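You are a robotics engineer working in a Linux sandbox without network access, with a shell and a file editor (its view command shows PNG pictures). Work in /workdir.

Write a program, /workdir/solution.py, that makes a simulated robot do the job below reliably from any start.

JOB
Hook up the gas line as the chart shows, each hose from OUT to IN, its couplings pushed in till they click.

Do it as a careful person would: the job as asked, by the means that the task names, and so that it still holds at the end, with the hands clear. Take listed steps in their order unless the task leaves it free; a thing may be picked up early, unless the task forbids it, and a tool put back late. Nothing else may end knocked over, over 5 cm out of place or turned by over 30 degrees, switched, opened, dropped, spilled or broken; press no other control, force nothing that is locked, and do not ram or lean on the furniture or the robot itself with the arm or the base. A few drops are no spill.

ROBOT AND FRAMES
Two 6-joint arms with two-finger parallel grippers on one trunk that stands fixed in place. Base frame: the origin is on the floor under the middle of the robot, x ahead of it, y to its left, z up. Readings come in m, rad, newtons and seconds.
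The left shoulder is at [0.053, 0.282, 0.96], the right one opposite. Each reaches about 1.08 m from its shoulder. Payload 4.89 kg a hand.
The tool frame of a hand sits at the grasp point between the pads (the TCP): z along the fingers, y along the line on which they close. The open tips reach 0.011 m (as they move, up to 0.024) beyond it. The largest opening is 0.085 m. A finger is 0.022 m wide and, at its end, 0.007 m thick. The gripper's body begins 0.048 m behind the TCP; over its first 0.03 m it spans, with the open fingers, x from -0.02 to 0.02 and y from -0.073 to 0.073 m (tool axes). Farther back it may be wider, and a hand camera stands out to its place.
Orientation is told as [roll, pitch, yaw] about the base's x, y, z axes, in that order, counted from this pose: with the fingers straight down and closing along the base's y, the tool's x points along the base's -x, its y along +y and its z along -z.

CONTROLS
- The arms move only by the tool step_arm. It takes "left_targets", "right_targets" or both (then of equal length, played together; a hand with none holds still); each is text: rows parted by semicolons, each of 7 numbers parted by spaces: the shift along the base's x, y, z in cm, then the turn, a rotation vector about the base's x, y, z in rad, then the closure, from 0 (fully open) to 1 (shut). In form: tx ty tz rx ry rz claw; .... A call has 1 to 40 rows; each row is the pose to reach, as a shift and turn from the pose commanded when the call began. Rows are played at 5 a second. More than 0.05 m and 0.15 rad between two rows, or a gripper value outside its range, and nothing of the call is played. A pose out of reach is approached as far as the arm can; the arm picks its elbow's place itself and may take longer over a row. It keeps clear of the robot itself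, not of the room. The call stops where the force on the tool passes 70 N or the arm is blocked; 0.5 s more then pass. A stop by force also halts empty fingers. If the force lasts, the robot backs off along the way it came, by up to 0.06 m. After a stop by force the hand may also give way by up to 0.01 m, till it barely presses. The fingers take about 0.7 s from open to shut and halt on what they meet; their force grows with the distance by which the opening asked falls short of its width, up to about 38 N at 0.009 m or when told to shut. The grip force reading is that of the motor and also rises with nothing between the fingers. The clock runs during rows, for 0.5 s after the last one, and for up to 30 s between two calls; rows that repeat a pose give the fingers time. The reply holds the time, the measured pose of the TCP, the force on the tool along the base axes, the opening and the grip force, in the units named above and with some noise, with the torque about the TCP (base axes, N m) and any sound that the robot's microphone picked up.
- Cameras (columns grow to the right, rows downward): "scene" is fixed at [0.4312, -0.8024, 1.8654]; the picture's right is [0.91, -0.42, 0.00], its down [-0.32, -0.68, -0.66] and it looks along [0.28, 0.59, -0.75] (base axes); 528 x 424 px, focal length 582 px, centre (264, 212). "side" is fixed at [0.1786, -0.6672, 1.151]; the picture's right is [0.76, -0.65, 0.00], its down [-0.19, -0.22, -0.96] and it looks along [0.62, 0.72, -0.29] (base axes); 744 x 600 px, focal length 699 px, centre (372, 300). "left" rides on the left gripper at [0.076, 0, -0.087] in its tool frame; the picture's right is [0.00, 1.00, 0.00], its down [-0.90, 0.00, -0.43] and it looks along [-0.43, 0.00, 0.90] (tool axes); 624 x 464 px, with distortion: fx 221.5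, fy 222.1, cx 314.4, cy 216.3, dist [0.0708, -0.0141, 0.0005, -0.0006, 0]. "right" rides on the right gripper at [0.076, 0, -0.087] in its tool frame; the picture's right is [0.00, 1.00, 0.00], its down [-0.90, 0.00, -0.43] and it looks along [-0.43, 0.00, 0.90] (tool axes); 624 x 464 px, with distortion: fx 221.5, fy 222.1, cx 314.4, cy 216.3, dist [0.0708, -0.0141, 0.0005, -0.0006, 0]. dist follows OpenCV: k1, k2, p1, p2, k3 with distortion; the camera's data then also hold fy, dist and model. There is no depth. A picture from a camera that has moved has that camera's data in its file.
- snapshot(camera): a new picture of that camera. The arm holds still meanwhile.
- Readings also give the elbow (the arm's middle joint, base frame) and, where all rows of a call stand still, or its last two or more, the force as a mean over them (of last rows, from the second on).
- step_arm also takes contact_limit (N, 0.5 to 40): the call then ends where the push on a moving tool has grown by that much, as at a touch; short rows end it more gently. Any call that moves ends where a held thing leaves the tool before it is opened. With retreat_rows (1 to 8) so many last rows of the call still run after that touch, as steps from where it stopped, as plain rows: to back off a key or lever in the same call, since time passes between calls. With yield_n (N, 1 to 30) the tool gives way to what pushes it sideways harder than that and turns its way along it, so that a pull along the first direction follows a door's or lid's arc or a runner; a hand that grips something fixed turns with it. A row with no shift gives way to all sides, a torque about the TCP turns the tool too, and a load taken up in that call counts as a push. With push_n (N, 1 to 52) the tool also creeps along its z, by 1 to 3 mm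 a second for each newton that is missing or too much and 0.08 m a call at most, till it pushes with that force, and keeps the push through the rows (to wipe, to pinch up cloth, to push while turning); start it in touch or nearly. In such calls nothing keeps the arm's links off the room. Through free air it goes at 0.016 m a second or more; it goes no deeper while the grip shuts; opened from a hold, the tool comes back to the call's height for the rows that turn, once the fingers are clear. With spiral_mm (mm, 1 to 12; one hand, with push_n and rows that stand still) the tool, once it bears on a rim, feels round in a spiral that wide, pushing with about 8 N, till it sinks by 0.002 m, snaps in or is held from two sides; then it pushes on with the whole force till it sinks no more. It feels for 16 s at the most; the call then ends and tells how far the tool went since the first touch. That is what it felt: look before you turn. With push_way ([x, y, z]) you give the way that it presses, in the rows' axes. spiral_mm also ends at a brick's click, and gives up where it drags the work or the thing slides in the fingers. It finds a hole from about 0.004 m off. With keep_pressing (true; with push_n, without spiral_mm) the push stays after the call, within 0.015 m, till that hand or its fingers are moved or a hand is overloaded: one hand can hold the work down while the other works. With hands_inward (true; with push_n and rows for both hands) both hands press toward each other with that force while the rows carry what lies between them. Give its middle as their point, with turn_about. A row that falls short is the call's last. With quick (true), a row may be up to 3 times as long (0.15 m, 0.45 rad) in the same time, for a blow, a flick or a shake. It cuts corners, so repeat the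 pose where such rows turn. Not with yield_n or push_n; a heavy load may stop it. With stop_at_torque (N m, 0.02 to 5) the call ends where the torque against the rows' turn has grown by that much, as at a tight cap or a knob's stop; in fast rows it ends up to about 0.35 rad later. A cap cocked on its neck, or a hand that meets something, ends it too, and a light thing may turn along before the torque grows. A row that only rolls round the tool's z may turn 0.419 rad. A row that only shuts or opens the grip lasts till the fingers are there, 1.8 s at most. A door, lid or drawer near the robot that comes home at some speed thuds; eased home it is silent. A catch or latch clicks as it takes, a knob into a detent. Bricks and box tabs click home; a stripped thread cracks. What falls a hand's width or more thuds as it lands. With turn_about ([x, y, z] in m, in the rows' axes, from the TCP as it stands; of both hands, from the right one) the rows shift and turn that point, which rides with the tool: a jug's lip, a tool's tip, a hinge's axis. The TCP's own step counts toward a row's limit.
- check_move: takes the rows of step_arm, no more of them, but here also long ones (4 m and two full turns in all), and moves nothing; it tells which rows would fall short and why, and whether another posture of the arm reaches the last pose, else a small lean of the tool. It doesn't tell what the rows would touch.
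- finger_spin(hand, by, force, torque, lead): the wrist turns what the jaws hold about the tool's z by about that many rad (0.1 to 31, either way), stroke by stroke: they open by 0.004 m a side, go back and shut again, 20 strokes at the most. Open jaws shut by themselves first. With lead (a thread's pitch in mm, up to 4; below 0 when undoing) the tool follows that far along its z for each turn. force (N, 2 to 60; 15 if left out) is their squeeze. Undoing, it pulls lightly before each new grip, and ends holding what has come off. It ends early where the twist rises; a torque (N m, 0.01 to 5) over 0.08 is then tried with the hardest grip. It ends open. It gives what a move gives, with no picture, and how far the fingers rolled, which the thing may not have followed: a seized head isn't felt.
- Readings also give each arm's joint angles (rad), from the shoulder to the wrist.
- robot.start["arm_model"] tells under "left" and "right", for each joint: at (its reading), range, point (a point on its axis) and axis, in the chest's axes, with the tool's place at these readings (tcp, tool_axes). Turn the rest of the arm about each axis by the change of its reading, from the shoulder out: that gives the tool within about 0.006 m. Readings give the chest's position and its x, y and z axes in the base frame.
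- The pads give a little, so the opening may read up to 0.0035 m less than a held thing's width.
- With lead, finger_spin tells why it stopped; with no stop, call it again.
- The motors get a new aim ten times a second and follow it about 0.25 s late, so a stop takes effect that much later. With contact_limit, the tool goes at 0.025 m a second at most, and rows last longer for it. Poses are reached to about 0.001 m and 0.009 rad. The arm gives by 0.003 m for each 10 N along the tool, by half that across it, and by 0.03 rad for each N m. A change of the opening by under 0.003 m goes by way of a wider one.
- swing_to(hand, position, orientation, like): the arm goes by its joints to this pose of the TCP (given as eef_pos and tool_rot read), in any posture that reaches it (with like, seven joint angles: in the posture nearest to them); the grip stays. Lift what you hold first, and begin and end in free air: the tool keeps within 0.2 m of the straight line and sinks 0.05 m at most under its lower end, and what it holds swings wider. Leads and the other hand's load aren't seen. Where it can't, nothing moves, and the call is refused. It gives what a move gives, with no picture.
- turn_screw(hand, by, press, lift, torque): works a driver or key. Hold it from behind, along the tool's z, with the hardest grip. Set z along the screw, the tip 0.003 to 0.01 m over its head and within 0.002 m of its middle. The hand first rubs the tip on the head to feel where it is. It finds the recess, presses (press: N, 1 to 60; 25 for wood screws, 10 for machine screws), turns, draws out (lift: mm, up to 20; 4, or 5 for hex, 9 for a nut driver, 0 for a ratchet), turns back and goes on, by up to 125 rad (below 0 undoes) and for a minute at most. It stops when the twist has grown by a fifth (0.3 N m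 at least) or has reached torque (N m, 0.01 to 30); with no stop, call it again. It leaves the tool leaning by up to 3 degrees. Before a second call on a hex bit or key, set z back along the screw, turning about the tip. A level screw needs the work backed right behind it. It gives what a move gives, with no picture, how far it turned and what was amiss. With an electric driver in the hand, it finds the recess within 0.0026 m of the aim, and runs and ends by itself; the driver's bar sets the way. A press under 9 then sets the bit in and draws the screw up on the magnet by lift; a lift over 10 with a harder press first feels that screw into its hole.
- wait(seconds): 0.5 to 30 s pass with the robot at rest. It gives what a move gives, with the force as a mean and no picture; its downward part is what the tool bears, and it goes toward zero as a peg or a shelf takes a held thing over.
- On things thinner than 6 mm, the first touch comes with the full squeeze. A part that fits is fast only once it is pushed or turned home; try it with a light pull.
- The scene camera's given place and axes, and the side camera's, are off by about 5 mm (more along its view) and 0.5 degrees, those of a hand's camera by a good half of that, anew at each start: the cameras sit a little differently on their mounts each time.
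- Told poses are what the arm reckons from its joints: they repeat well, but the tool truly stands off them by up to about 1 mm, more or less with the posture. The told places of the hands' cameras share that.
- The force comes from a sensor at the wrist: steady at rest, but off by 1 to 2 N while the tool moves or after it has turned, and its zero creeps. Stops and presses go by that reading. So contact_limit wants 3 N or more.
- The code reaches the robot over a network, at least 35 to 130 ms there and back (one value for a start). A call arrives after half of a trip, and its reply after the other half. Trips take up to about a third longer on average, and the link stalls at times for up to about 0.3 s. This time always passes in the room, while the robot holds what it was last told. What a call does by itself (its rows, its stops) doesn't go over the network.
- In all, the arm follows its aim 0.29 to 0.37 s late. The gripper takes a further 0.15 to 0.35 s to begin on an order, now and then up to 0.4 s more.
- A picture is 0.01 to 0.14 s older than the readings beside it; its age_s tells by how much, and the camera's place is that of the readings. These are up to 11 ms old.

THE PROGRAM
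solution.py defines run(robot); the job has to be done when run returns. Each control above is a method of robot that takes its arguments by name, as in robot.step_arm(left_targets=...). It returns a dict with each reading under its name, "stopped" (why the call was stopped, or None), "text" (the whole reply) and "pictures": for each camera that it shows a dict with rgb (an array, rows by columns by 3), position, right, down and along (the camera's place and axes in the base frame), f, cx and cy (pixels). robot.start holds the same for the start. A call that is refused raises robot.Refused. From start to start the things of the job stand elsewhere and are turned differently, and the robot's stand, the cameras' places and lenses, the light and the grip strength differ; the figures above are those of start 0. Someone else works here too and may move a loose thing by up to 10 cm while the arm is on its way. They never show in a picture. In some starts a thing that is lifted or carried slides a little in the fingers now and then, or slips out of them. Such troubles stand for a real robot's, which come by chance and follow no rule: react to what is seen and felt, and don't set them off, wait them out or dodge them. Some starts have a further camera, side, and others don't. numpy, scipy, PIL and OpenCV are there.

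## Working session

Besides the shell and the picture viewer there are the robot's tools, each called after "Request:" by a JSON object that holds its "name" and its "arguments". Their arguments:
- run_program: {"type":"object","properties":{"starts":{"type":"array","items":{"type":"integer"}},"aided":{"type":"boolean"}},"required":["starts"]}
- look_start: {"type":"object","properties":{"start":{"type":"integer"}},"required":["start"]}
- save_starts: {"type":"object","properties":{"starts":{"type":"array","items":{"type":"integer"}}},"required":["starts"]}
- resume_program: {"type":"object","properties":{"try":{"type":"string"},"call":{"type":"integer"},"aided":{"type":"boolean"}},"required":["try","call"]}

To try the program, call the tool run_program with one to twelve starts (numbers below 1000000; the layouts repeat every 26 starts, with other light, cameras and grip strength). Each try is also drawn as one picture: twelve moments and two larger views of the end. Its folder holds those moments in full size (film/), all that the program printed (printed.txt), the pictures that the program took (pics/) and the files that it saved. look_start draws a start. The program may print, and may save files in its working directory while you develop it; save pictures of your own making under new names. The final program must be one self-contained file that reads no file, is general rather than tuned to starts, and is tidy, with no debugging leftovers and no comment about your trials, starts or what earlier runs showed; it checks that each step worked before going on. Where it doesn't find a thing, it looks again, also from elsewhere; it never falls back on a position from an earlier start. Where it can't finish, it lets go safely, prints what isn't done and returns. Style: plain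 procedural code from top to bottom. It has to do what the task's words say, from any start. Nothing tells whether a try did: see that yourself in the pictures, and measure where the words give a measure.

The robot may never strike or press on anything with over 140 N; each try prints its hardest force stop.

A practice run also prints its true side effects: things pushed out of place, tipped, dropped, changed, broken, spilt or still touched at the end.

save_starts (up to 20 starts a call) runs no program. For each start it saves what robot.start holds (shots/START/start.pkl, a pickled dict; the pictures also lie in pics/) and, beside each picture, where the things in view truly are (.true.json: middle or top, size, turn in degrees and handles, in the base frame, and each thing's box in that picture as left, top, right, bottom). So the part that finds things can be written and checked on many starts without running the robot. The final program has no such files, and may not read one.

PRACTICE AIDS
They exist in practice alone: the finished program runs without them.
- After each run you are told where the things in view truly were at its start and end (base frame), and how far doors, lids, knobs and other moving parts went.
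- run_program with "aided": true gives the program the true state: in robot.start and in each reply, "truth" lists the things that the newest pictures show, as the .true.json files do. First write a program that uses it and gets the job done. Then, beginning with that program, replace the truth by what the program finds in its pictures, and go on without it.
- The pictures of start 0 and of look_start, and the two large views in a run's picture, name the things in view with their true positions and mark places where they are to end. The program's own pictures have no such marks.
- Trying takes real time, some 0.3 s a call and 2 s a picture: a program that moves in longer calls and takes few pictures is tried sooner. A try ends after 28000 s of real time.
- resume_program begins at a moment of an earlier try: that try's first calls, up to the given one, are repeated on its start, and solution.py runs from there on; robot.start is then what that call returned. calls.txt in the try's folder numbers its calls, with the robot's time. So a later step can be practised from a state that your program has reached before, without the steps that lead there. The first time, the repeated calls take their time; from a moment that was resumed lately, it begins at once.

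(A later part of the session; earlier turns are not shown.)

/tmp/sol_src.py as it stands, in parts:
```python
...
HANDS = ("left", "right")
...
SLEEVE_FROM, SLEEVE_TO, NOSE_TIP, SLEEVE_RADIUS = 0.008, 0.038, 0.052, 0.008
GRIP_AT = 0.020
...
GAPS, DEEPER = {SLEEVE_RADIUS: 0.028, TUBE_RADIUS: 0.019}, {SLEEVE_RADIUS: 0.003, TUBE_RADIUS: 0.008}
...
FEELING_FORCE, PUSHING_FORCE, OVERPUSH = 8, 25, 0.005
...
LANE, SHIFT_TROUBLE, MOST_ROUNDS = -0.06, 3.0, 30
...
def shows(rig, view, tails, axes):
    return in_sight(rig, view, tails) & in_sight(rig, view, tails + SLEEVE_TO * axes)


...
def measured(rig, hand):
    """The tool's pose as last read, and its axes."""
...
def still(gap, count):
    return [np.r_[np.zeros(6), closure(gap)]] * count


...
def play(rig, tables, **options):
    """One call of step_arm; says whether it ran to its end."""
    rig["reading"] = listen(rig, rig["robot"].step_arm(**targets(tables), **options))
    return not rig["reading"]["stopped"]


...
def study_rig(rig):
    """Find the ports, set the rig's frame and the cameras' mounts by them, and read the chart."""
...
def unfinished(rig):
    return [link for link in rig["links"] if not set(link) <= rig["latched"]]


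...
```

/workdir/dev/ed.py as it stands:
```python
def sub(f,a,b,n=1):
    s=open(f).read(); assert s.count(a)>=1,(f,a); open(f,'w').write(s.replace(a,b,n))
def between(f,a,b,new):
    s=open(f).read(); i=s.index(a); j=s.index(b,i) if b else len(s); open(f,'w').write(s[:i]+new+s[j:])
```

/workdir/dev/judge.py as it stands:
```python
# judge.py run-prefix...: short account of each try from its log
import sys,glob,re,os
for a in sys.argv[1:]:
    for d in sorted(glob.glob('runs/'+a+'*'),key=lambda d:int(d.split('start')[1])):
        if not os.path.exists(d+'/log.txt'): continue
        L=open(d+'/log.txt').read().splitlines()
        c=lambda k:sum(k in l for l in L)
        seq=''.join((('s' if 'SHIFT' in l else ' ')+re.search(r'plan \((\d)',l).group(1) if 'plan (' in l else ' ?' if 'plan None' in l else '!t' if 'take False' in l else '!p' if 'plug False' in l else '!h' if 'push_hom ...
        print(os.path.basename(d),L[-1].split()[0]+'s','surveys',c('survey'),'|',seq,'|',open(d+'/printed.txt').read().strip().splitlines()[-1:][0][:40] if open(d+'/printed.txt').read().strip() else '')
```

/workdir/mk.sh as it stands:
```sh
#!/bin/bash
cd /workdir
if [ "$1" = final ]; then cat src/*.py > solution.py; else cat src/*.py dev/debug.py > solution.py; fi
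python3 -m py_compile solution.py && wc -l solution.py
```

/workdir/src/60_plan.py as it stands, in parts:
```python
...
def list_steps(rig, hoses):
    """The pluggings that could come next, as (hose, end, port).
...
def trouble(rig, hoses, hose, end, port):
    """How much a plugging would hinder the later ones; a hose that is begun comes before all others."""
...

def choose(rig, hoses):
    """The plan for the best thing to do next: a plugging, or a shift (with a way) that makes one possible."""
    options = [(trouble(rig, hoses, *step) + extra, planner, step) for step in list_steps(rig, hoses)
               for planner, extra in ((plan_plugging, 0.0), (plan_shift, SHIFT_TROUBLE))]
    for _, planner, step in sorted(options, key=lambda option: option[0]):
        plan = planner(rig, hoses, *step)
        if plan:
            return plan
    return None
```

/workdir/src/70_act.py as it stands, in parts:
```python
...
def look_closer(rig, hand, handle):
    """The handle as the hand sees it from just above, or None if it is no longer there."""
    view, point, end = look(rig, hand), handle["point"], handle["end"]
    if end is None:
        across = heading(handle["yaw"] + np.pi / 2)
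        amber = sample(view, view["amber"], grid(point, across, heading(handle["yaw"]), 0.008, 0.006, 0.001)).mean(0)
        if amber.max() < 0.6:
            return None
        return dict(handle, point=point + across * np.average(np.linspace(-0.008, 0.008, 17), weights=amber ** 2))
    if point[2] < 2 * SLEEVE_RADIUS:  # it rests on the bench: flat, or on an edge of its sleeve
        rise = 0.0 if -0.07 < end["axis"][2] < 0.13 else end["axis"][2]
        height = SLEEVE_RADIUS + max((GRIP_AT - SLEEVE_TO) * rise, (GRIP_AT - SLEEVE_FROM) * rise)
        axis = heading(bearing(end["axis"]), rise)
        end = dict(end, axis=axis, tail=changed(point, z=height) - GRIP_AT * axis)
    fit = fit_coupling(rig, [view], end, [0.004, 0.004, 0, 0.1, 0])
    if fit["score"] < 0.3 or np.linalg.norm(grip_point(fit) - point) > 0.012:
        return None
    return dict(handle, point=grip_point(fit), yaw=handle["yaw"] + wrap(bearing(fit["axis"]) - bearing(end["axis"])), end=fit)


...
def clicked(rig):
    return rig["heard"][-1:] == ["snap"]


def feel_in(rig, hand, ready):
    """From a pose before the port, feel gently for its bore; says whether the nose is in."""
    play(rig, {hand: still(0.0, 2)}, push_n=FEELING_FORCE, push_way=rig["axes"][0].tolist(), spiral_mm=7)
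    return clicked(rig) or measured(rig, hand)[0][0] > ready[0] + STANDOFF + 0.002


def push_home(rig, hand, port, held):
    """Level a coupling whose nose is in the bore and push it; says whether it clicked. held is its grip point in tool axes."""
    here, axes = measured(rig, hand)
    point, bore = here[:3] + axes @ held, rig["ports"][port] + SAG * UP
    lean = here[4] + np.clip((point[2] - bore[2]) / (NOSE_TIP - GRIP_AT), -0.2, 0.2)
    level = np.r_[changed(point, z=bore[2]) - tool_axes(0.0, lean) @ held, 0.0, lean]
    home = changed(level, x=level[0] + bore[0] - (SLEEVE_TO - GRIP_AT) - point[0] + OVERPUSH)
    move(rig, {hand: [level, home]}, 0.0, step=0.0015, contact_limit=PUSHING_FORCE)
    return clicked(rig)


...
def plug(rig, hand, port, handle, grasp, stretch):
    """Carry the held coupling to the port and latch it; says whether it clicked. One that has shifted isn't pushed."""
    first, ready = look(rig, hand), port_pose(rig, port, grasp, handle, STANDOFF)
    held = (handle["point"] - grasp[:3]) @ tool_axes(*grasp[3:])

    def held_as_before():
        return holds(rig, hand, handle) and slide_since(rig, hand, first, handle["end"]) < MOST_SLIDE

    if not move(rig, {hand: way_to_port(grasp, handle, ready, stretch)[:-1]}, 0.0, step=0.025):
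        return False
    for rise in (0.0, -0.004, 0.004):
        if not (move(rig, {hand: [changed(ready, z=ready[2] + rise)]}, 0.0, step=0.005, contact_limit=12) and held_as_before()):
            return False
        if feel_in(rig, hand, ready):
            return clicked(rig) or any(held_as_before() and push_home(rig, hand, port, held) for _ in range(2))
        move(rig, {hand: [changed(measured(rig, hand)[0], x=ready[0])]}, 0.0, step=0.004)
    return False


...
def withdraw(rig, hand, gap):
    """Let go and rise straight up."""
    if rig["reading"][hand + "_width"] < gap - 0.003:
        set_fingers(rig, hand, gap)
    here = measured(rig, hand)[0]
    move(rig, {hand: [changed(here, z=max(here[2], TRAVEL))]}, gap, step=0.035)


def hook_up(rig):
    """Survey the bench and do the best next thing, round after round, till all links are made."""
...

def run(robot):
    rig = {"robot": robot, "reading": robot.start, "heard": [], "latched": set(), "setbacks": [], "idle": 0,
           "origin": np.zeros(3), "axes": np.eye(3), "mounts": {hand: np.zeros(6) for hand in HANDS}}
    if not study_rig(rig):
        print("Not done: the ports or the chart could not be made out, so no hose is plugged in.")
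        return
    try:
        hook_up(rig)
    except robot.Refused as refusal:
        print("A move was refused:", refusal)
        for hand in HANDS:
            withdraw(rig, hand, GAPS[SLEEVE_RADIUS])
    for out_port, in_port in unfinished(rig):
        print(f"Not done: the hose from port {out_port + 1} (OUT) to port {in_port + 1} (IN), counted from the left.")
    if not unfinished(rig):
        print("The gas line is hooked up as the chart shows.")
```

View /workdir/v/a.png

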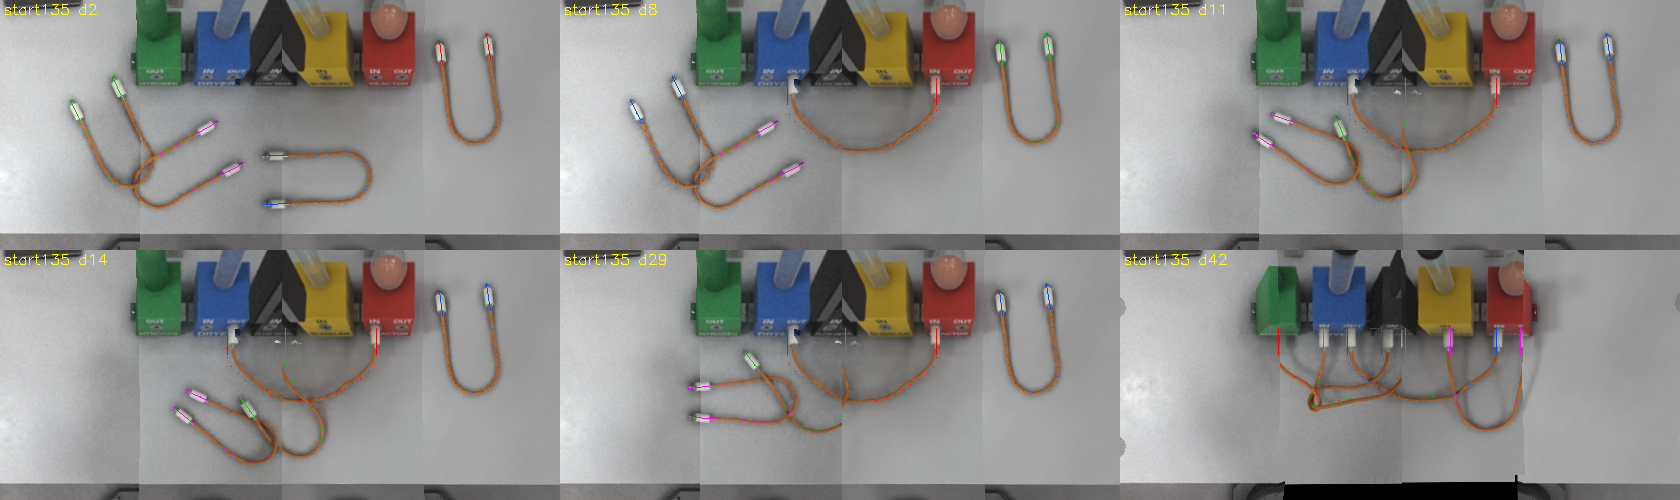

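```bash
cd /workdir; cp -r src old/src_022; cat > /tmp/e.py <<'EOF'
exec(open('dev/ed.py').read())
between('src/60_plan.py','def choose(rig, hoses):',None,'''def choose(rig, hoses):
    """The plan for the best thing to do next: a plugging, or a shift (with a way) that makes one possible.

    Each shift that didn't help makes the next one dearer, so that a hose which is in the way gets its turn.
    """
    options = []
    for hose, end, port in list_steps(rig, hoses):
        cost = trouble(rig, hoses, hose, end, port)
        options.append((cost, plan_plugging, hose, end, port))
        options.append((cost + SHIFT_TROUBLE * (1 + rig["setbacks"].count(port)), plan_shift, hose, end, port))
    for _, planner, hose, end, port in sorted(options, key=lambda option: option[0]):
        plan = planner(rig, hoses, hose, end, port)
        if plan:
            return plan
    return None

''')
between('src/70_act.py','def feel_in(','def push_home(','''def feel_in(rig, hand, port, held):
    """Feel gently for the port's bore; says whether the nose is in. held is the grip point in tool axes."""
    play(rig, {hand: still(0.0, 2)}, push_n=FEELING_FORCE, push_way=rig["axes"][0].tolist(), spiral_mm=7)
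    here, axes = measured(rig, hand)
    nose = (here[:3] + axes @ held)[0] + NOSE_TIP - GRIP_AT
    return clicked(rig) or nose > rig["ports"][port, 0] + 0.005


''')
sub('src/70_act.py','"""Level a coupling whose nose is in the bore and push it; says whether it clicked. held is its grip point in tool axes."""','"""Level a coupling whose nose is in the bore and push it; says whether it clicked."""')
sub('src/70_act.py','if feel_in(rig, hand, ready):','if feel_in(rig, hand, port, held):')
sub('src/70_act.py','< 0.13 else','< 0.14 else')
between('src/70_act.py','def run(robot):',None,'''def run(robot):
    rig = {"robot": robot, "reading": robot.start, "heard": [], "links": [], "latched": set(), "setbacks": [], "idle": 0,
           "origin": np.zeros(3), "axes": np.eye(3), "mounts": {hand: np.zeros(6) for hand in HANDS}}
    try:
        if study_rig(rig):
            hook_up(rig)
    except robot.Refused as refusal:
        print("A move was refused:", refusal)
        for hand in HANDS:
            withdraw(rig, hand, GAPS[SLEEVE_RADIUS])
    if not rig["links"]:
        print("Not done: the ports or the chart could not be made out, so no hose is plugged in.")
    elif not unfinished(rig):
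        print("The gas line is hooked up as the chart shows.")
    for out_port, in_port in unfinished(rig):
        print(f"Not done: the hose from port {out_port + 1} (OUT) to port {in_port + 1} (IN), counted from the left.")
''')
EOF
python3 /tmp/e.py; ./mk.sh; grep -h inbore runs/022*/log.txt | awk '{print $5}' | tr -d '[,' | sort -n | awk '{a[NR]=$1} END{print a[1],a[2],a[3],a[4],a[5],a[6],a[NR]}'; cat src/*.py | awk 'length>120{print NR": "length}' | wc -l
```

```text
1321 solution.py
-30.2 -29.3 -24.1 -23.8 -23.6 -23.6 -18.9
19
```

Request:
{"name": "run_program", "arguments": {"starts": [31,57,83,27,33,42,44,47,48,50,51,29]}}

```text
start 31: the program ran to its end; ended at 591 s after 319 calls; force stops 0; side effects: none; picture: runs/023_start31/film.png
truly, at the start (base frame, m): amber hose middle [0.738, 0.302, 0.731]; hose coupling middle [0.818, 0.395, 0.733], turned -64.0 degrees; hose coupling middle [0.864, 0.312, 0.733], turned -65.0 degrees; amber hose middle [0.685, 0.208, 0.731]; hose coupling middle [0.784, 0.133, 0.733], turned -150.0 degrees; hose coupling middle [0.702, 0.083, 0.733], turned -151.0 degrees; amber hose middle [0.828, -0.396, 0.729]; hose coupling middle [0.936, -0.333, 0.733], turned -83.0 degrees; hose coupling middle [0.949, -0.428, 0.733], turned -83.0 degrees; amber hose middle [0.685, -0.12, 0.729]; hose coupling middle [0.633, -0.006, 0.733], turned 2.0 degrees; hose coupling middle [0.729, -0.003, 0.733], turned 2.0 degrees
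truly, at the end (base frame, m): amber hose middle [0.751, 0.126, 0.751]; hose coupling middle [0.857, 0.23, 0.767], turned -89.0 degrees; hose coupling middle [0.857, 0.024, 0.767], turned -90.0 degrees; amber hose middle [0.747, 0.064, 0.748]; hose coupling middle [0.857, 0.139, 0.768], turned -90.0 degrees; hose coupling middle [0.856, -0.023, 0.767], turned -91.0 degrees; amber hose middle [0.745, -0.185, 0.748]; hose coupling middle [0.857, -0.115, 0.767], turned -90.0 degrees; hose coupling middle [0.857, -0.254, 0.767], turned -90.0 degrees; amber hose middle [0.772, -0.057, 0.749]; hose coupling middle [0.857, 0.091, 0.767], turned -89.0 degrees; hose coupling middle [0.857, -0.206, 0.767], turned -91.0 degrees; notebook middle [1.13, 0.47, 0.731], turned -86.0 degrees
The gas line is hooked up as the chart shows.

start 57: the program ran to its end; ended at 668 s after 324 calls; force stops 0; side effects: none; picture: runs/023_start57/film.png
truly, at the start (base frame, m): amber hose middle [0.738, 0.302, 0.731]; hose coupling middle [0.818, 0.395, 0.733], turned -64.0 degrees; hose coupling middle [0.864, 0.312, 0.733], turned -65.0 degrees; amber hose middle [0.685, 0.208, 0.731]; hose coupling middle [0.784, 0.133, 0.733], turned -150.0 degrees; hose coupling middle [0.702, 0.083, 0.733], turned -151.0 degrees; amber hose middle [0.828, -0.396, 0.729]; hose coupling middle [0.936, -0.333, 0.733], turned -83.0 degrees; hose coupling middle [0.949, -0.428, 0.733], turned -83.0 degrees; amber hose middle [0.685, -0.12, 0.729]; hose coupling middle [0.633, -0.006, 0.733], turned 2.0 degrees; hose coupling middle [0.729, -0.003, 0.733], turned 2.0 degrees
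truly, at the end (base frame, m): amber hose middle [0.751, 0.126, 0.752]; hose coupling middle [0.857, 0.23, 0.767], turned -89.0 degrees; hose coupling middle [0.857, 0.024, 0.767], turned -90.0 degrees; amber hose middle [0.747, 0.058, 0.747]; hose coupling middle [0.857, 0.139, 0.767], turned -90.0 degrees; hose coupling middle [0.857, -0.024, 0.767], turned -90.0 degrees; amber hose middle [0.744, -0.182, 0.747]; hose coupling middle [0.856, -0.115, 0.767], turned -90.0 degrees; hose coupling middle [0.855, -0.253, 0.767], turned -92.0 degrees; amber hose middle [0.771, -0.057, 0.749]; hose coupling middle [0.856, 0.091, 0.767], turned -89.0 degrees; hose coupling middle [0.856, -0.205, 0.767], turned -91.0 degrees; notebook middle [1.13, 0.47, 0.731], turned -86.0 degrees
The gas line is hooked up as the chart shows.

start 83: the program ran to its end; ended at 764 s after 383 calls; force stops 0; side effects: none; picture: runs/023_start83/film.png
truly, at the start (base frame, m): amber hose middle [0.738, 0.302, 0.731]; hose coupling middle [0.818, 0.395, 0.733], turned -64.0 degrees; hose coupling middle [0.864, 0.312, 0.733], turned -65.0 degrees; amber hose middle [0.685, 0.208, 0.731]; hose coupling middle [0.784, 0.133, 0.733], turned -150.0 degrees; hose coupling middle [0.702, 0.083, 0.733], turned -151.0 degrees; amber hose middle [0.828, -0.396, 0.729]; hose coupling middle [0.936, -0.333, 0.733], turned -83.0 degrees; hose coupling middle [0.949, -0.428, 0.733], turned -83.0 degrees; amber hose middle [0.685, -0.12, 0.729]; hose coupling middle [0.633, -0.006, 0.733], turned 2.0 degrees; hose coupling middle [0.729, -0.003, 0.733], turned 2.0 degrees
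truly, at the end (base frame, m): amber hose middle [0.758, 0.115, 0.761]; hose coupling middle [0.855, 0.229, 0.767], turned 92.0 degrees; hose coupling middle [0.855, 0.024, 0.767], turned -91.0 degrees; amber hose middle [0.744, 0.077, 0.776]; hose coupling middle [0.854, 0.139, 0.766], turned 92.0 degrees; hose coupling middle [0.85, -0.022, 0.766], turned -95.0 degrees; amber hose middle [0.745, -0.185, 0.748]; hose coupling middle [0.857, -0.115, 0.767], turned -90.0 degrees; hose coupling middle [0.855, -0.254, 0.767], turned -89.0 degrees; amber hose middle [0.772, -0.057, 0.748]; hose coupling middle [0.857, 0.091, 0.767], turned -89.0 degrees; hose coupling middle [0.857, -0.206, 0.767], turned -91.0 degrees
The gas line is hooked up as the chart shows.

start 27: the program ran to its end; ended at 512 s after 258 calls; force stops 0; side effects: none; picture: runs/023_start27/film.png
truly, at the start (base frame, m): amber hose middle [0.662, 0.365, 0.729]; hose coupling middle [0.753, 0.451, 0.733], turned -69.0 degrees; hose coupling middle [0.787, 0.361, 0.733], turned -69.0 degrees; amber hose middle [0.784, 0.089, 0.729]; hose coupling middle [0.837, -0.024, 0.733], turned -177.0 degrees; hose coupling middle [0.741, -0.028, 0.733], turned -177.0 degrees; amber hose middle [0.717, -0.34, 0.73]; hose coupling middle [0.824, -0.278, 0.734], turned -82.0 degrees; hose coupling middle [0.838, -0.371, 0.733], turned -83.0 degrees; amber hose middle [0.733, -0.241, 0.731]; hose coupling middle [0.723, -0.114, 0.733], turned -16.0 degrees; hose coupling middle [0.811, -0.148, 0.733], turned -19.0 degrees
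truly, at the end (base frame, m): amber hose middle [0.751, 0.177, 0.75]; hose coupling middle [0.857, 0.28, 0.767], turned -90.0 degrees; hose coupling middle [0.857, 0.074, 0.767], turned -90.0 degrees; amber hose middle [0.747, 0.108, 0.747]; hose coupling middle [0.857, 0.189, 0.767], turned -90.0 degrees; hose coupling middle [0.857, 0.026, 0.767], turned -90.0 degrees; amber hose middle [0.746, -0.134, 0.747]; hose coupling middle [0.857, -0.065, 0.767], turned -90.0 degrees; hose coupling middle [0.857, -0.204, 0.767], turned -90.0 degrees; amber hose middle [0.771, -0.008, 0.759]; hose coupling middle [0.857, 0.141, 0.767], turned -90.0 degrees; hose coupling middle [0.857, -0.156, 0.767], turned -90.0 degrees; notebook middle [1.13, 0.52, 0.731], turned -86.0 degrees
The gas line is hooked up as the chart shows.

start 33: the program ran to its end; ended at 430 s after 216 calls; force stops 0; side effects: none; picture: runs/023_start33/film.png
truly, at the start (base frame, m): amber hose middle [0.657, 0.374, 0.731]; hose coupling middle [0.783, 0.416, 0.733], turned -90.0 degrees; hose coupling middle [0.761, 0.314, 0.739], turned -94.0 degrees; amber hose middle [0.715, 0.273, 0.729]; hose coupling middle [0.805, 0.189, 0.733], turned -156.0 degrees; hose coupling middle [0.719, 0.146, 0.733], turned -157.0 degrees; amber hose middle [0.805, -0.318, 0.729]; hose coupling middle [0.93, -0.33, 0.733], turned -118.0 degrees; hose coupling middle [0.885, -0.414, 0.733], turned -118.0 degrees; amber hose middle [0.788, -0.184, 0.729]; hose coupling middle [0.734, -0.092, 0.733], turned 22.0 degrees; hose coupling middle [0.822, -0.056, 0.733], turned 22.0 degrees
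truly, at the end (base frame, m): amber hose middle [0.751, 0.176, 0.75]; hose coupling middle [0.857, 0.28, 0.767], turned -90.0 degrees; hose coupling middle [0.857, 0.074, 0.767], turned -90.0 degrees; amber hose middle [0.747, 0.107, 0.746]; hose coupling middle [0.857, 0.189, 0.767], turned -90.0 degrees; hose coupling middle [0.856, 0.026, 0.767], turned -90.0 degrees; amber hose middle [0.745, -0.132, 0.749]; hose coupling middle [0.857, -0.065, 0.767], turned -90.0 degrees; hose coupling middle [0.857, -0.204, 0.767], turned -90.0 degrees; amber hose middle [0.772, -0.002, 0.756]; hose coupling middle [0.857, 0.141, 0.767], turned -89.0 degrees; hose coupling middle [0.857, -0.156, 0.767], turned -90.0 degrees; notebook middle [1.13, 0.52, 0.731], turned -86.0 degrees
The gas line is hooked up as the chart shows.

start 42: the program ran to its end; ended at 426 s after 188 calls; force stops 0; side effects: none; picture: runs/023_start42/film.png
truly, at the start (base frame, m): amber hose middle [0.665, 0.433, 0.729]; hose coupling middle [0.79, 0.427, 0.733], turned -116.0 degrees; hose coupling middle [0.749, 0.34, 0.733], turned -116.0 degrees; amber hose middle [0.801, 0.272, 0.729]; hose coupling middle [0.788, 0.143, 0.733], turned 155.0 degrees; hose coupling middle [0.708, 0.198, 0.733], turned 153.0 degrees; amber hose middle [0.818, -0.364, 0.729]; hose coupling middle [0.928, -0.305, 0.733], turned -84.0 degrees; hose coupling middle [0.938, -0.4, 0.733], turned -84.0 degrees; amber hose middle [0.783, -0.182, 0.729]; hose coupling middle [0.736, -0.066, 0.733], turned -1.0 degrees; hose coupling middle [0.832, -0.067, 0.733], turned -1.0 degrees
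truly, at the end (base frame, m): amber hose middle [0.751, 0.176, 0.75]; hose coupling middle [0.857, 0.28, 0.767], turned -90.0 degrees; hose coupling middle [0.856, 0.074, 0.766], turned -90.0 degrees; amber hose middle [0.747, 0.107, 0.746]; hose coupling middle [0.856, 0.189, 0.767], turned -90.0 degrees; hose coupling middle [0.857, 0.026, 0.767], turned -90.0 degrees; amber hose middle [0.745, -0.132, 0.748]; hose coupling middle [0.857, -0.065, 0.767], turned -90.0 degrees; hose coupling middle [0.857, -0.204, 0.767], turned -90.0 degrees; amber hose middle [0.77, -0.006, 0.755]; hose coupling middle [0.857, 0.141, 0.767], turned -89.0 degrees; hose coupling middle [0.855, -0.156, 0.767], turned -91.0 degrees; notebook middle [1.13, 0.52, 0.731], turned -86.0 degrees
The gas line is hooked up as the chart shows.

start 44: the program ran to its end; ended at 533 s after 267 calls; force stops 0; side effects: none; picture: runs/023_start44/film.png
truly, at the start (base frame, m): amber hose middle [0.819, 0.352, 0.732]; hose coupling middle [0.907, 0.44, 0.733], turned -66.0 degrees; hose coupling middle [0.945, 0.353, 0.733], turned -70.0 degrees; amber hose middle [0.809, 0.264, 0.729]; hose coupling middle [0.838, 0.143, 0.733], turned 171.0 degrees; hose coupling middle [0.743, 0.158, 0.733], turned 172.0 degrees; amber hose middle [0.766, -0.348, 0.729]; hose coupling middle [0.89, -0.325, 0.733], turned -102.0 degrees; hose coupling middle [0.869, -0.419, 0.733], turned -102.0 degrees; amber hose middle [0.776, -0.089, 0.729]; hose coupling middle [0.69, 0.002, 0.733], turned 21.0 degrees; hose coupling middle [0.78, 0.036, 0.733], turned 21.0 degrees
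truly, at the end (base frame, m): amber hose middle [0.751, 0.126, 0.751]; hose coupling middle [0.857, 0.23, 0.767], turned -90.0 degrees; hose coupling middle [0.857, 0.024, 0.767], turned -90.0 degrees; amber hose middle [0.747, 0.057, 0.747]; hose coupling middle [0.857, 0.139, 0.767], turned -90.0 degrees; hose coupling middle [0.857, -0.024, 0.767], turned -90.0 degrees; amber hose middle [0.745, -0.185, 0.748]; hose coupling middle [0.857, -0.115, 0.768], turned -90.0 degrees; hose coupling middle [0.857, -0.254, 0.767], turned -90.0 degrees; amber hose middle [0.772, -0.057, 0.75]; hose coupling middle [0.857, 0.091, 0.767], turned -89.0 degrees; hose coupling middle [0.857, -0.206, 0.767], turned -91.0 degrees; notebook middle [1.13, 0.47, 0.731], turned -86.0 degrees
The gas line is hooked up as the chart shows.

start 47: the program ran to its end; ended at 626 s after 329 calls; force stops 0; side effects: none; picture: runs/023_start47/film.png
truly, at the start (base frame, m): amber hose middle [0.674, 0.291, 0.729]; hose coupling middle [0.74, 0.398, 0.733], turned -54.0 degrees; hose coupling middle [0.796, 0.32, 0.733], turned -54.0 degrees; amber hose middle [0.753, 0.252, 0.735]; hose coupling middle [0.806, 0.134, 0.733], turned 175.0 degrees; hose coupling middle [0.711, 0.142, 0.733], turned 175.0 degrees; amber hose middle [0.863, -0.408, 0.729]; hose coupling middle [0.973, -0.349, 0.733], turned -85.0 degrees; hose coupling middle [0.982, -0.445, 0.733], turned -85.0 degrees; amber hose middle [0.636, -0.063, 0.729]; hose coupling middle [0.647, 0.062, 0.733], turned -28.0 degrees; hose coupling middle [0.732, 0.017, 0.733], turned -28.0 degrees
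truly, at the end (base frame, m): amber hose middle [0.751, 0.126, 0.751]; hose coupling middle [0.857, 0.23, 0.767], turned -90.0 degrees; hose coupling middle [0.857, 0.024, 0.767], turned -90.0 degrees; amber hose middle [0.748, 0.048, 0.747]; hose coupling middle [0.857, 0.139, 0.767], turned -90.0 degrees; hose coupling middle [0.857, -0.024, 0.767], turned -90.0 degrees; amber hose middle [0.745, -0.184, 0.747]; hose coupling middle [0.857, -0.115, 0.767], turned -90.0 degrees; hose coupling middle [0.857, -0.254, 0.767], turned -90.0 degrees; amber hose middle [0.772, -0.057, 0.75]; hose coupling middle [0.857, 0.091, 0.767], turned -90.0 degrees; hose coupling middle [0.857, -0.206, 0.767], turned -91.0 degrees; notebook middle [1.13, 0.47, 0.731], turned -86.0 degrees
The gas line is hooked up as the chart shows.

start 48: the program ran to its end; ended at 407 s after 189 calls; force stops 0; side effects: none; picture: runs/023_start48/film.png
truly, at the start (base frame, m): amber hose middle [0.747, 0.448, 0.729]; hose coupling middle [0.868, 0.482, 0.733], turned -97.0 degrees; hose coupling middle [0.856, 0.387, 0.733], turned -97.0 degrees; amber hose middle [0.718, 0.213, 0.729]; hose coupling middle [0.814, 0.132, 0.733], turned -153.0 degrees; hose coupling middle [0.729, 0.088, 0.733], turned -153.0 degrees; amber hose middle [0.7, -0.309, 0.729]; hose coupling middle [0.809, -0.288, 0.733], turned -104.0 degrees; hose coupling middle [0.819, -0.325, 0.733], turned -78.0 degrees; amber hose middle [0.773, -0.156, 0.729]; hose coupling middle [0.674, -0.08, 0.733], turned 30.0 degrees; hose coupling middle [0.757, -0.033, 0.733], turned 30.0 degrees
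truly, at the end (base frame, m): amber hose middle [0.751, 0.175, 0.753]; hose coupling middle [0.857, 0.28, 0.767], turned -89.0 degrees; hose coupling middle [0.857, 0.074, 0.767], turned -90.0 degrees; amber hose middle [0.747, 0.107, 0.746]; hose coupling middle [0.857, 0.189, 0.767], turned -90.0 degrees; hose coupling middle [0.857, 0.026, 0.767], turned -90.0 degrees; amber hose middle [0.745, -0.133, 0.748]; hose coupling middle [0.857, -0.065, 0.767], turned -90.0 degrees; hose coupling middle [0.857, -0.204, 0.767], turned -90.0 degrees; amber hose middle [0.771, -0.007, 0.754]; hose coupling middle [0.857, 0.141, 0.767], turned -89.0 degrees; hose coupling middle [0.857, -0.156, 0.767], turned -91.0 degrees; notebook middle [1.13, 0.52, 0.731], turned -86.0 degrees
The gas line is hooked up as the chart shows.

start 50: the program ran to its end; ended at 426 s after 214 calls; force stops 0; side effects: none; picture: runs/023_start50/film.png
truly, at the start (base frame, m): amber hose middle [0.69, 0.447, 0.729]; hose coupling middle [0.8, 0.507, 0.733], turned -84.0 degrees; hose coupling middle [0.809, 0.411, 0.733], turned -84.0 degrees; amber hose middle [0.738, 0.238, 0.729]; hose coupling middle [0.775, 0.119, 0.733], turned 175.0 degrees; hose coupling middle [0.68, 0.128, 0.733], turned 175.0 degrees; amber hose middle [0.76, -0.361, 0.729]; hose coupling middle [0.869, -0.305, 0.733], turned -86.0 degrees; hose coupling middle [0.88, -0.382, 0.733], turned -78.0 degrees; amber hose middle [0.793, -0.231, 0.729]; hose coupling middle [0.71, -0.136, 0.733], turned 19.0 degrees; hose coupling middle [0.802, -0.107, 0.733], turned 19.0 degrees
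truly, at the end (base frame, m): amber hose middle [0.751, 0.177, 0.751]; hose coupling middle [0.857, 0.28, 0.767], turned -89.0 degrees; hose coupling middle [0.857, 0.074, 0.767], turned -90.0 degrees; amber hose middle [0.747, 0.107, 0.746]; hose coupling middle [0.857, 0.189, 0.767], turned -90.0 degrees; hose coupling middle [0.857, 0.026, 0.767], turned -90.0 degrees; amber hose middle [0.745, -0.132, 0.749]; hose coupling middle [0.857, -0.065, 0.767], turned -90.0 degrees; hose coupling middle [0.856, -0.204, 0.768], turned -90.0 degrees; amber hose middle [0.77, -0.008, 0.755]; hose coupling middle [0.856, 0.141, 0.768], turned -89.0 degrees; hose coupling middle [0.857, -0.156, 0.767], turned -90.0 degrees; notebook middle [1.13, 0.52, 0.731], turned -86.0 degrees
The gas line is hooked up as the chart shows.

start 51: the program ran to its end; ended at 404 s after 191 calls; force stops 0; side effects: none; picture: runs/023_start51/film.png
truly, at the start (base frame, m): amber hose middle [0.766, 0.455, 0.729]; hose coupling middle [0.891, 0.457, 0.733], turned -112.0 degrees; hose coupling middle [0.856, 0.368, 0.733], turned -112.0 degrees; amber hose middle [0.792, 0.314, 0.729]; hose coupling middle [0.833, 0.191, 0.733], turned 170.0 degrees; hose coupling middle [0.739, 0.208, 0.733], turned 170.0 degrees; amber hose middle [0.675, -0.314, 0.729]; hose coupling middle [0.799, -0.303, 0.733], turned -108.0 degrees; hose coupling middle [0.77, -0.394, 0.733], turned -108.0 degrees; amber hose middle [0.796, -0.071, 0.729]; hose coupling middle [0.747, 0.044, 0.733], turned 1.0 degrees; hose coupling middle [0.843, 0.045, 0.733], turned 1.0 degrees
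truly, at the end (base frame, m): amber hose middle [0.751, 0.176, 0.752]; hose coupling middle [0.857, 0.28, 0.768], turned -90.0 degrees; hose coupling middle [0.857, 0.074, 0.767], turned -90.0 degrees; amber hose middle [0.748, 0.098, 0.747]; hose coupling middle [0.857, 0.189, 0.767], turned -90.0 degrees; hose coupling middle [0.857, 0.026, 0.767], turned -90.0 degrees; amber hose middle [0.745, -0.133, 0.748]; hose coupling middle [0.857, -0.065, 0.767], turned -90.0 degrees; hose coupling middle [0.857, -0.204, 0.767], turned -90.0 degrees; amber hose middle [0.772, -0.007, 0.751]; hose coupling middle [0.857, 0.141, 0.767], turned -89.0 degrees; hose coupling middle [0.857, -0.156, 0.767], turned -91.0 degrees; notebook middle [1.13, 0.52, 0.731], turned -86.0 degrees
The gas line is hooked up as the chart shows.

start 29: the program ran to its end; ended at 470 s after 242 calls; force stops 0; side effects: none; picture: runs/023_start29/film.png
truly, at the start (base frame, m): amber hose middle [0.748, 0.421, 0.729]; hose coupling middle [0.852, 0.489, 0.733], turned -79.0 degrees; hose coupling middle [0.87, 0.395, 0.733], turned -79.0 degrees; amber hose middle [0.726, 0.184, 0.729]; hose coupling middle [0.79, 0.076, 0.733], turned -172.0 degrees; hose coupling middle [0.695, 0.063, 0.733], turned -172.0 degrees; amber hose middle [0.68, -0.354, 0.729]; hose coupling middle [0.778, -0.277, 0.733], turned -74.0 degrees; hose coupling middle [0.804, -0.369, 0.733], turned -74.0 degrees; amber hose middle [0.802, -0.146, 0.729]; hose coupling middle [0.732, -0.043, 0.733], turned 11.0 degrees; hose coupling middle [0.827, -0.024, 0.733], turned 11.0 degrees
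truly, at the end (base frame, m): amber hose middle [0.751, 0.176, 0.75]; hose coupling middle [0.857, 0.28, 0.767], turned -90.0 degrees; hose coupling middle [0.857, 0.074, 0.767], turned -90.0 degrees; amber hose middle [0.747, 0.108, 0.746]; hose coupling middle [0.857, 0.189, 0.767], turned -90.0 degrees; hose coupling middle [0.857, 0.026, 0.767], turned -90.0 degrees; amber hose middle [0.745, -0.133, 0.749]; hose coupling middle [0.857, -0.065, 0.767], turned -90.0 degrees; hose coupling middle [0.857, -0.204, 0.767], turned -90.0 degrees; amber hose middle [0.771, -0.007, 0.756]; hose coupling middle [0.857, 0.141, 0.767], turned -89.0 degrees; hose coupling middle [0.857, -0.156, 0.767], turned -90.0 degrees; notebook middle [1.13, 0.52, 0.731], turned -86.0 degrees
The gas line is hooked up as the chart shows.
```

```bash
cd /workdir; python3 dev/judge.py 023; cut -c1-300 runs/023_start83/log.txt | tail -60
```

```text
023_start27 512s surveys 12 |  4 1 3 0 s2 2 s6 s6 5 7 6 | The gas line is hooked up as the chart s
023_start29 470s surveys 11 |  1 4 3 0 s6 s2 6 2 5 7 | The gas line is hooked up as the chart s
023_start31 591s surveys 20 |  6 2 5!t 4 s1 s1 7 5 3 0 s1 1 | The gas line is hooked up as the chart s
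023_start33 430s surveys 10 |  4 1 3 0 s2 6 2 5 7 | The gas line is hooked up as the chart s
023_start42 426s surveys 9 |  4 1 3 0 2 6 5 7 | The gas line is hooked up as the chart s
023_start44 532s surveys 13 |  6 2 4 1(LOST)!p 1 7 5 s3 s0 s3 3( slid2.7)( slid2.9) 0 | The gas line is hooked up as the chart s
023_start47 625s surveys 25 |  2( slid2.6)( slid2.4) 6 5!t 4 1 3( slid2.8)( slid2.7) 0 5!t 5!t 7( slid5.1)!p 5 7 | The gas line is hooked up as the chart s
023_start48 407s surveys 9 |  4( slid3.3)( slid2.4) 1 6 2 5 7 3 0 | The gas line is hooked up as the chart s
023_start50 426s surveys 10 |  4 1 3 0 s2 6 2 5 7 | The gas line is hooked up as the chart s
023_start51 403s surveys 9 |  2 6 5 7 4 1 3 0 | The gas line is hooked up as the chart s
023_start57 668s surveys 20 |  6 2 4 s1 s1 7( slid4.3)!p 5 7( slid12.5)!p 7 s1 3 0 1( slid3.8) | The gas line is hooked up as the chart s
023_start83 763s surveys 26 |  2 6 4 s1 s1 7 5 s1 3 0 s1!t s1 1( slid15.6)!p s1!t ? 1!h | The gas line is hooked up as the chart s
381    push_home True [-0.022, -0.101, 0.062, -0.008, 0.253] [-17.3, -2.8, 2.4] 0.0157
381     pushed True [-17.7, -0.1, 0.9] [-0.008, 0.253]
385     missed {'right': [0.005, -0.0, -0.001, 0.01, 0.007]}
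392 d21 survey [2, 4, 5, 6, 7] <4 (-103,217,9|1.0|0.9) c12 m30> <(-133,317,8|1.8|1.0) (-159,325,8|1.2|1.0) c8 m47>
392   plan (1, 'left', [-0.202, 0.068, 0.003], 1.4, 0.003, 'SHIFT [-0.152, 0.043, 0.024, 1.397, 0.0]') [(1, -6.6), (3, 4.9), (0, 7.0)]
399   d22 close ([-0.2, 0.0, 0.0], 3.0, None)
424 d23 survey [2, 4, 5, 6, 7] <2 6 c45 m10> <4 (-94,174,9|0.8|0.9) c13 m42> <(-166,299,8|1.4|1.0) (-122,280,8|1.7|0.9) c9 m46>
424   plan (3, 'left', [-0.122, 0.28, 0.008], 1.74, 0.008, 'plug 0.1') [(1, -5.9), (0, 3.6), (3, 1.3)]
429   d24 close ([0.1, -0.2, 0.0], 8.0, (0.0, 0.99))
450     slide 0.2
467      ['push_n', 'push_way', 'spiral_mm'] [-0.024, 0.039, 0.063, 0.01, 0.249] [-0.5, 0.7, 0.3] 0.0157 ['the left tool went since the first touch: [0.0055, 0.001, 0.0016]', 'heard: snap', 'stopped in row 2 (left hand): sank']
467    feel_in True [-0.024, 0.039, 0.063, 0.01, 0.249] [-0.5, 0.7, 0.3] 0.0157
478 d25 survey [2, 3, 4, 5, 6, 7] <4 (-33,116,8|0.2|0.7) c13 m2> <3 (-137,9,34|-1.8|0.0) c40 m0>
488 d26 survey [2, 3, 4, 5, 6, 7] <3 (-45,107,15|0.7|0.4) c37 m2> <4 (-33,115,9|0.2|0.8) c13 m2>
498 d27 survey [2, 3, 4, 5, 6, 7] <2 6 c45 m10> <(-276,1,8|-2.5|1.0) 3 c45 m10> <4 (-33,114,8|0.2|0.9) c13 m12>
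498   plan (0, 'left', [-0.276, 0.001, 0.008], -2.52, 0.008, 'plug None') [(0, -8.0), (1, -5.9)]
508   d28 close ([-0.0, -0.0, -0.1], 8.0, (0.0, 1.04))
523     slide 0.2
538      ['push_n', 'push_way', 'spiral_mm'] [-0.024, 0.245, 0.063, 0.021, 0.245] [-0.9, 0.3, -0.1] 0.0157 ['the left tool went since the first touch: [0.0055, 0.0005, 0.0015]', 'heard: snap', 'stopped in row 2 (left hand): sank']
538    feel_in True [-0.024, 0.245, 0.063, 0.021, 0.245] [-0.9, 0.3, -0.1] 0.0157
549 d29 survey [0, 2, 3, 4, 5, 6, 7] <0 3 c45 m10> <4 (-12,91,12|-1.1|0.4) c28 m27>
549     unreach right [-0.08, 0.17, 0.02, -0.55, 0.0] [-0.08, 0.17, 0.23, -0.55, 0.0] : row 3, 4, 5 (row 3: joint 3 at its end (1 is at the shoulder); short by 0.068 m and 0.105 rad; no clear post
549   plan (1, 'left', [-0.075, 0.17, 0.003], -0.55, 0.003, 'SHIFT [-0.225, 0.095, 0.024, -0.552, 0.0]') [(1, -5.9)]
557   d30 close ([0.5, 0.9, 0.0], 3.0, None)
563    take False [-0.075, 0.172, 0.025, -0.543, 0.004] [-0.1, -0.4, -0.1] 0.0088
575 d31 survey [0, 2, 3, 4, 5, 6, 7] <0 3 c45 m10> <4 (-10,88,8|-1.0|0.4) c26 m29>
575   plan (1, 'left', [-0.145, 0.12, 0.028], -1.56, 0.003, 'SHIFT [-0.095, -0.055, 0.024, -1.557, 0.0]') [(1, -5.2)]
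584   d32 close ([-0.3, -0.0, 0.0], 27.9, None)
611 d33 survey [0, 2, 3, 4, 5, 6, 7] <0 3 c45 m10> <4 (-185,90,13|-2.6|0.9) c45 m10>
611   plan (1, 'left', [-0.185, 0.09, 0.013], -2.57, 0.008, 'plug None') [(1, -4.5)]
622   d34 close ([-0.7, 0.0, -0.6], 12.4, (-0.24, 0.84))
637     slide 15.6
637    plug False [-0.051, 0.152, 0.057, 0.004, 0.548] [0.6, 0.1, 0.1] 0.0157
662 d35 survey [0, 2, 3, 4, 5, 6, 7] <4 (-184,90,13|-2.2|0.9) c45 m10>
662   plan (1, 'left', [-0.14, 0.081, 0.069], -1.29, 0.003, 'SHIFT [-0.14, -0.019, 0.024, -1.286, 0.0]') [(1, -3.8)]
671   d36 close None
672   d37 close None
672    take False [-0.18, 0.081, 0.191, -1.286, -0.002] [-1.2, 0.9, 2.0] 0.0192
681 d38 survey [0, 2, 3, 4, 5, 6, 7] <4 (-184,91,12|-2.2|0.9) c45 m10>
681   plan None [(1, -3.1)]
691 d39 survey [0, 2, 3, 4, 5, 6, 7] <4 (-185,88,8|-2.3|0.7) c45 m10>
691   plan (1, 'left', [-0.185, 0.088, 0.008], -2.26, 0.008, 'plug None') [(1, -3.1)]
701   d40 close ([-1.6, -1.5, -0.3], 8.0, (0.0, 0.83))
716     slide 0.6
735      ['push_n', 'push_way', 'spiral_mm'] [-0.026, 0.153, 0.064, 0.007, 0.285] [-11.3, 5.8, 2.5] 0.0157 ['the left tool went since the first touch: [0.0058, -0.0004, 0.0027]']
735    feel_in True [-0.026, 0.153, 0.064, 0.007, 0.285] [-11.3, 5.8, 2.5] 0.0157
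735     slide 0.0
735     inbore left 1 [-19.3, 0.0, 3.3] [0.007, 0.285]
738     missed {'left': [-0.004, -0.0, 0.001, 0.005, -0.006]}
738    push_home False [-0.025, 0.153, 0.061, 0.005, 0.367] [-25.3, 7.1, 4.8] 0.0157
738     pushed False [-17.2, -0.0, 1.1] [0.005, 0.367]
738     slide 0.0
738     inbore left 1 [-17.2, -0.0, 1.1] [0.005, 0.367]
740      ['contact_limit'] [-0.021, 0.153, 0.06, 0.003, 0.387] [-25.4, 7.4, 3.1] 0.0157 ['heard: snap']
740    push_home True [-0.021, 0.153, 0.06, 0.003, 0.387] [-25.4, 7.4, 3.1] 0.0157
740     pushed True [-13.1, -0.1, 0.0] [0.003, 0.387]
745     missed {'left': [0.002, -0.008, -0.02, -0.024, -0.04]}
748     missed {'left': [0.005, 0.005, 0.021, 0.008, 0.047], 'right': [-0.001, 0.0, 0.0, -0.002, 0.003]}
753 d41 survey [0, 1, 2, 3, 4, 5, 6, 7] <3 0 c27 m28>
763 d42 survey [0, 1, 2, 3, 4, 5, 6, 7] <0 3 c31 m24>
```

View /workdir/runs/023_start83/film.png

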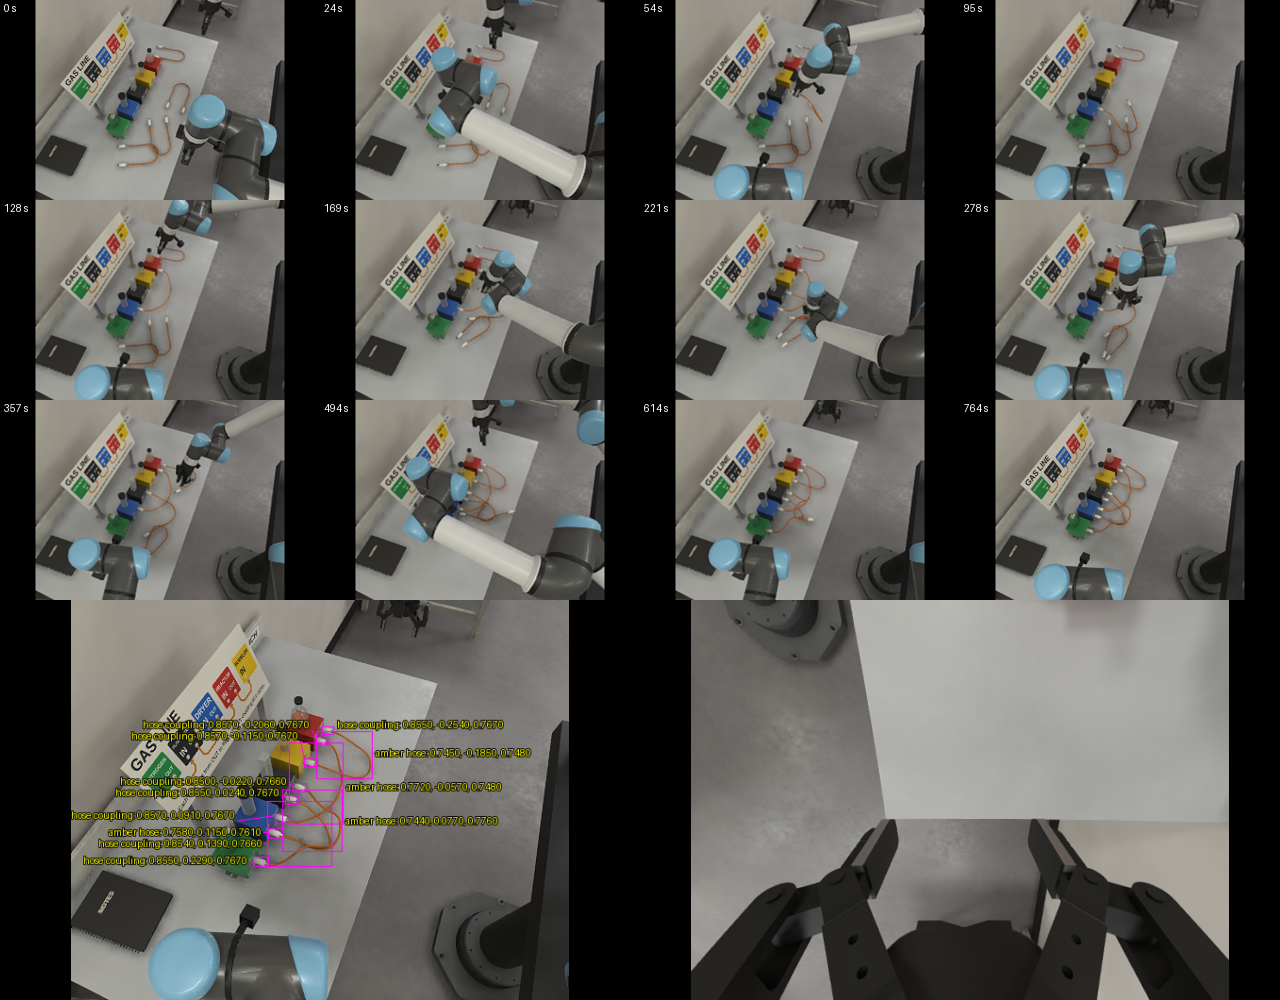

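```bash
cd /workdir; grep -n -i -E "pop|heard" runs/023_start83/log.txt | cut -c1-50,150-260; cat dev/load.py; cat dev/t_seat.py; python3 dev/show.py 023_start83:23,25,27,29,31,33,35,39,42
```

```text
11:71      ['contact_limit'] [-0.023, 0.105, 0.061
25:124      ['contact_limit'] [-0.023, -0.192, 0.0
39:188      ['contact_limit'] [-0.024, -0.01, 0.06
57:338      ['push_n', 'push_way', 'spiral_mm'] [-ouch: [0.0087, -0.001, 0.002]', 'heard: snap', 'stopped in row 2 (right hand): sank']
67:381      ['contact_limit'] [-0.022, -0.101, 0.0
79:467      ['push_n', 'push_way', 'spiral_mm'] [-h: [0.0055, 0.001, 0.0016]', 'heard: snap', 'stopped in row 2 (left hand): sank']
87:538      ['push_n', 'push_way', 'spiral_mm'] [-uch: [0.0055, 0.0005, 0.0015]', 'heard: snap', 'stopped in row 2 (left hand): sank']
122:740      ['contact_limit'] [-0.021, 0.153, 0.0
import glob, pickle, sys, time, json, os, numpy as np, cv2
from PIL import Image
np.set_printoptions(precision=4, suppress=True, linewidth=160)
SRC=''.join(open(f).read() for f in sorted(glob.glob('/workdir/src/*.py')))
open('/tmp/sol_src.py','w').write(SRC)
exec(compile(SRC,'/tmp/sol_src.py','exec'))
COL=[(255,0,0),(0,200,0),(0,80,255),(255,0,255),(0,220,220),(255,255,0),(0,0,0),(255,255,255)]*3
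def draw(view,hoses,sc=1.5,extra=()):
    im=np.clip(view['rgb']*140,0,255).astype('u1'); im=cv2.resize(im,None,fx=sc,fy=sc)
    def px(P): return np.int32((np.stack(project(view,P),-1)+0.5)*sc)
    for h,c in list(zip(hoses,COL))+[({'path':np.zeros((0,3)),'ends':list(extra)},(255,255,0))]:
        for p in px(h['path']): cv2.circle(im,tuple(p.tolist()),1,c,-1)
        for e in h['ends']:
            a,b=px(np.array([e['tail'],e['tail']+NOSE_TIP*e['axis']]))
            if min(a.min(),b.min())>0: cv2.line(im,tuple(a.tolist()),tuple(b.tolist()),c,1)
    return im
def torig(rig,view):
    v=mounted(view,rig['mounts'][view['hand']])
    return dict(v,place=rig['axes']@(v['place']-rig['origin']),axes=v['axes']@rig['axes'].T)
exec(open('dev/load.py').read())
S={0:[],1:[]}; hid=[]
for a in sys.argv[1:]:
  for f in sorted(glob.glob('runs/'+a+'*/d*_survey.pkl'))[::2]:
    D=pickle.load(open(f,'rb')); rig=D['rig']; views=[torig(rig,make_view(p,h)) for h,p,t in D['raw']]
    P=np.array([rig['axes']@(np.array(t['centre'])-rig['origin']) for h,p,T in D['raw'] for t in T if t['name']=='hose coupling'])
    for k in range(8):
        c=seated(rig,k); d=np.linalg.norm(P-(rig['ports'][k]-[0.0125,0,0]),axis=1).min()
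        if not views_of(rig,views,c): hid.append(k); continue
        s=fit_coupling(rig, views, c, [0.001, 0.001, 0, 0.02, 0], (0.003,))['score']
        S[int(d<0.003)].append(s)
        if (d<0.003 and s<0.45) or (d>=0.003 and s>0.25): print(f[9:-11],k,round(s,2),round(d*1000),len(views_of(rig,views,c)),end='; ')
print(); print('hidden',np.bincount(hid,minlength=8))
for k in S: print(k,len(S[k]),np.percentile(S[k],[0,1,5,50,95,99,100]).round(2))
```

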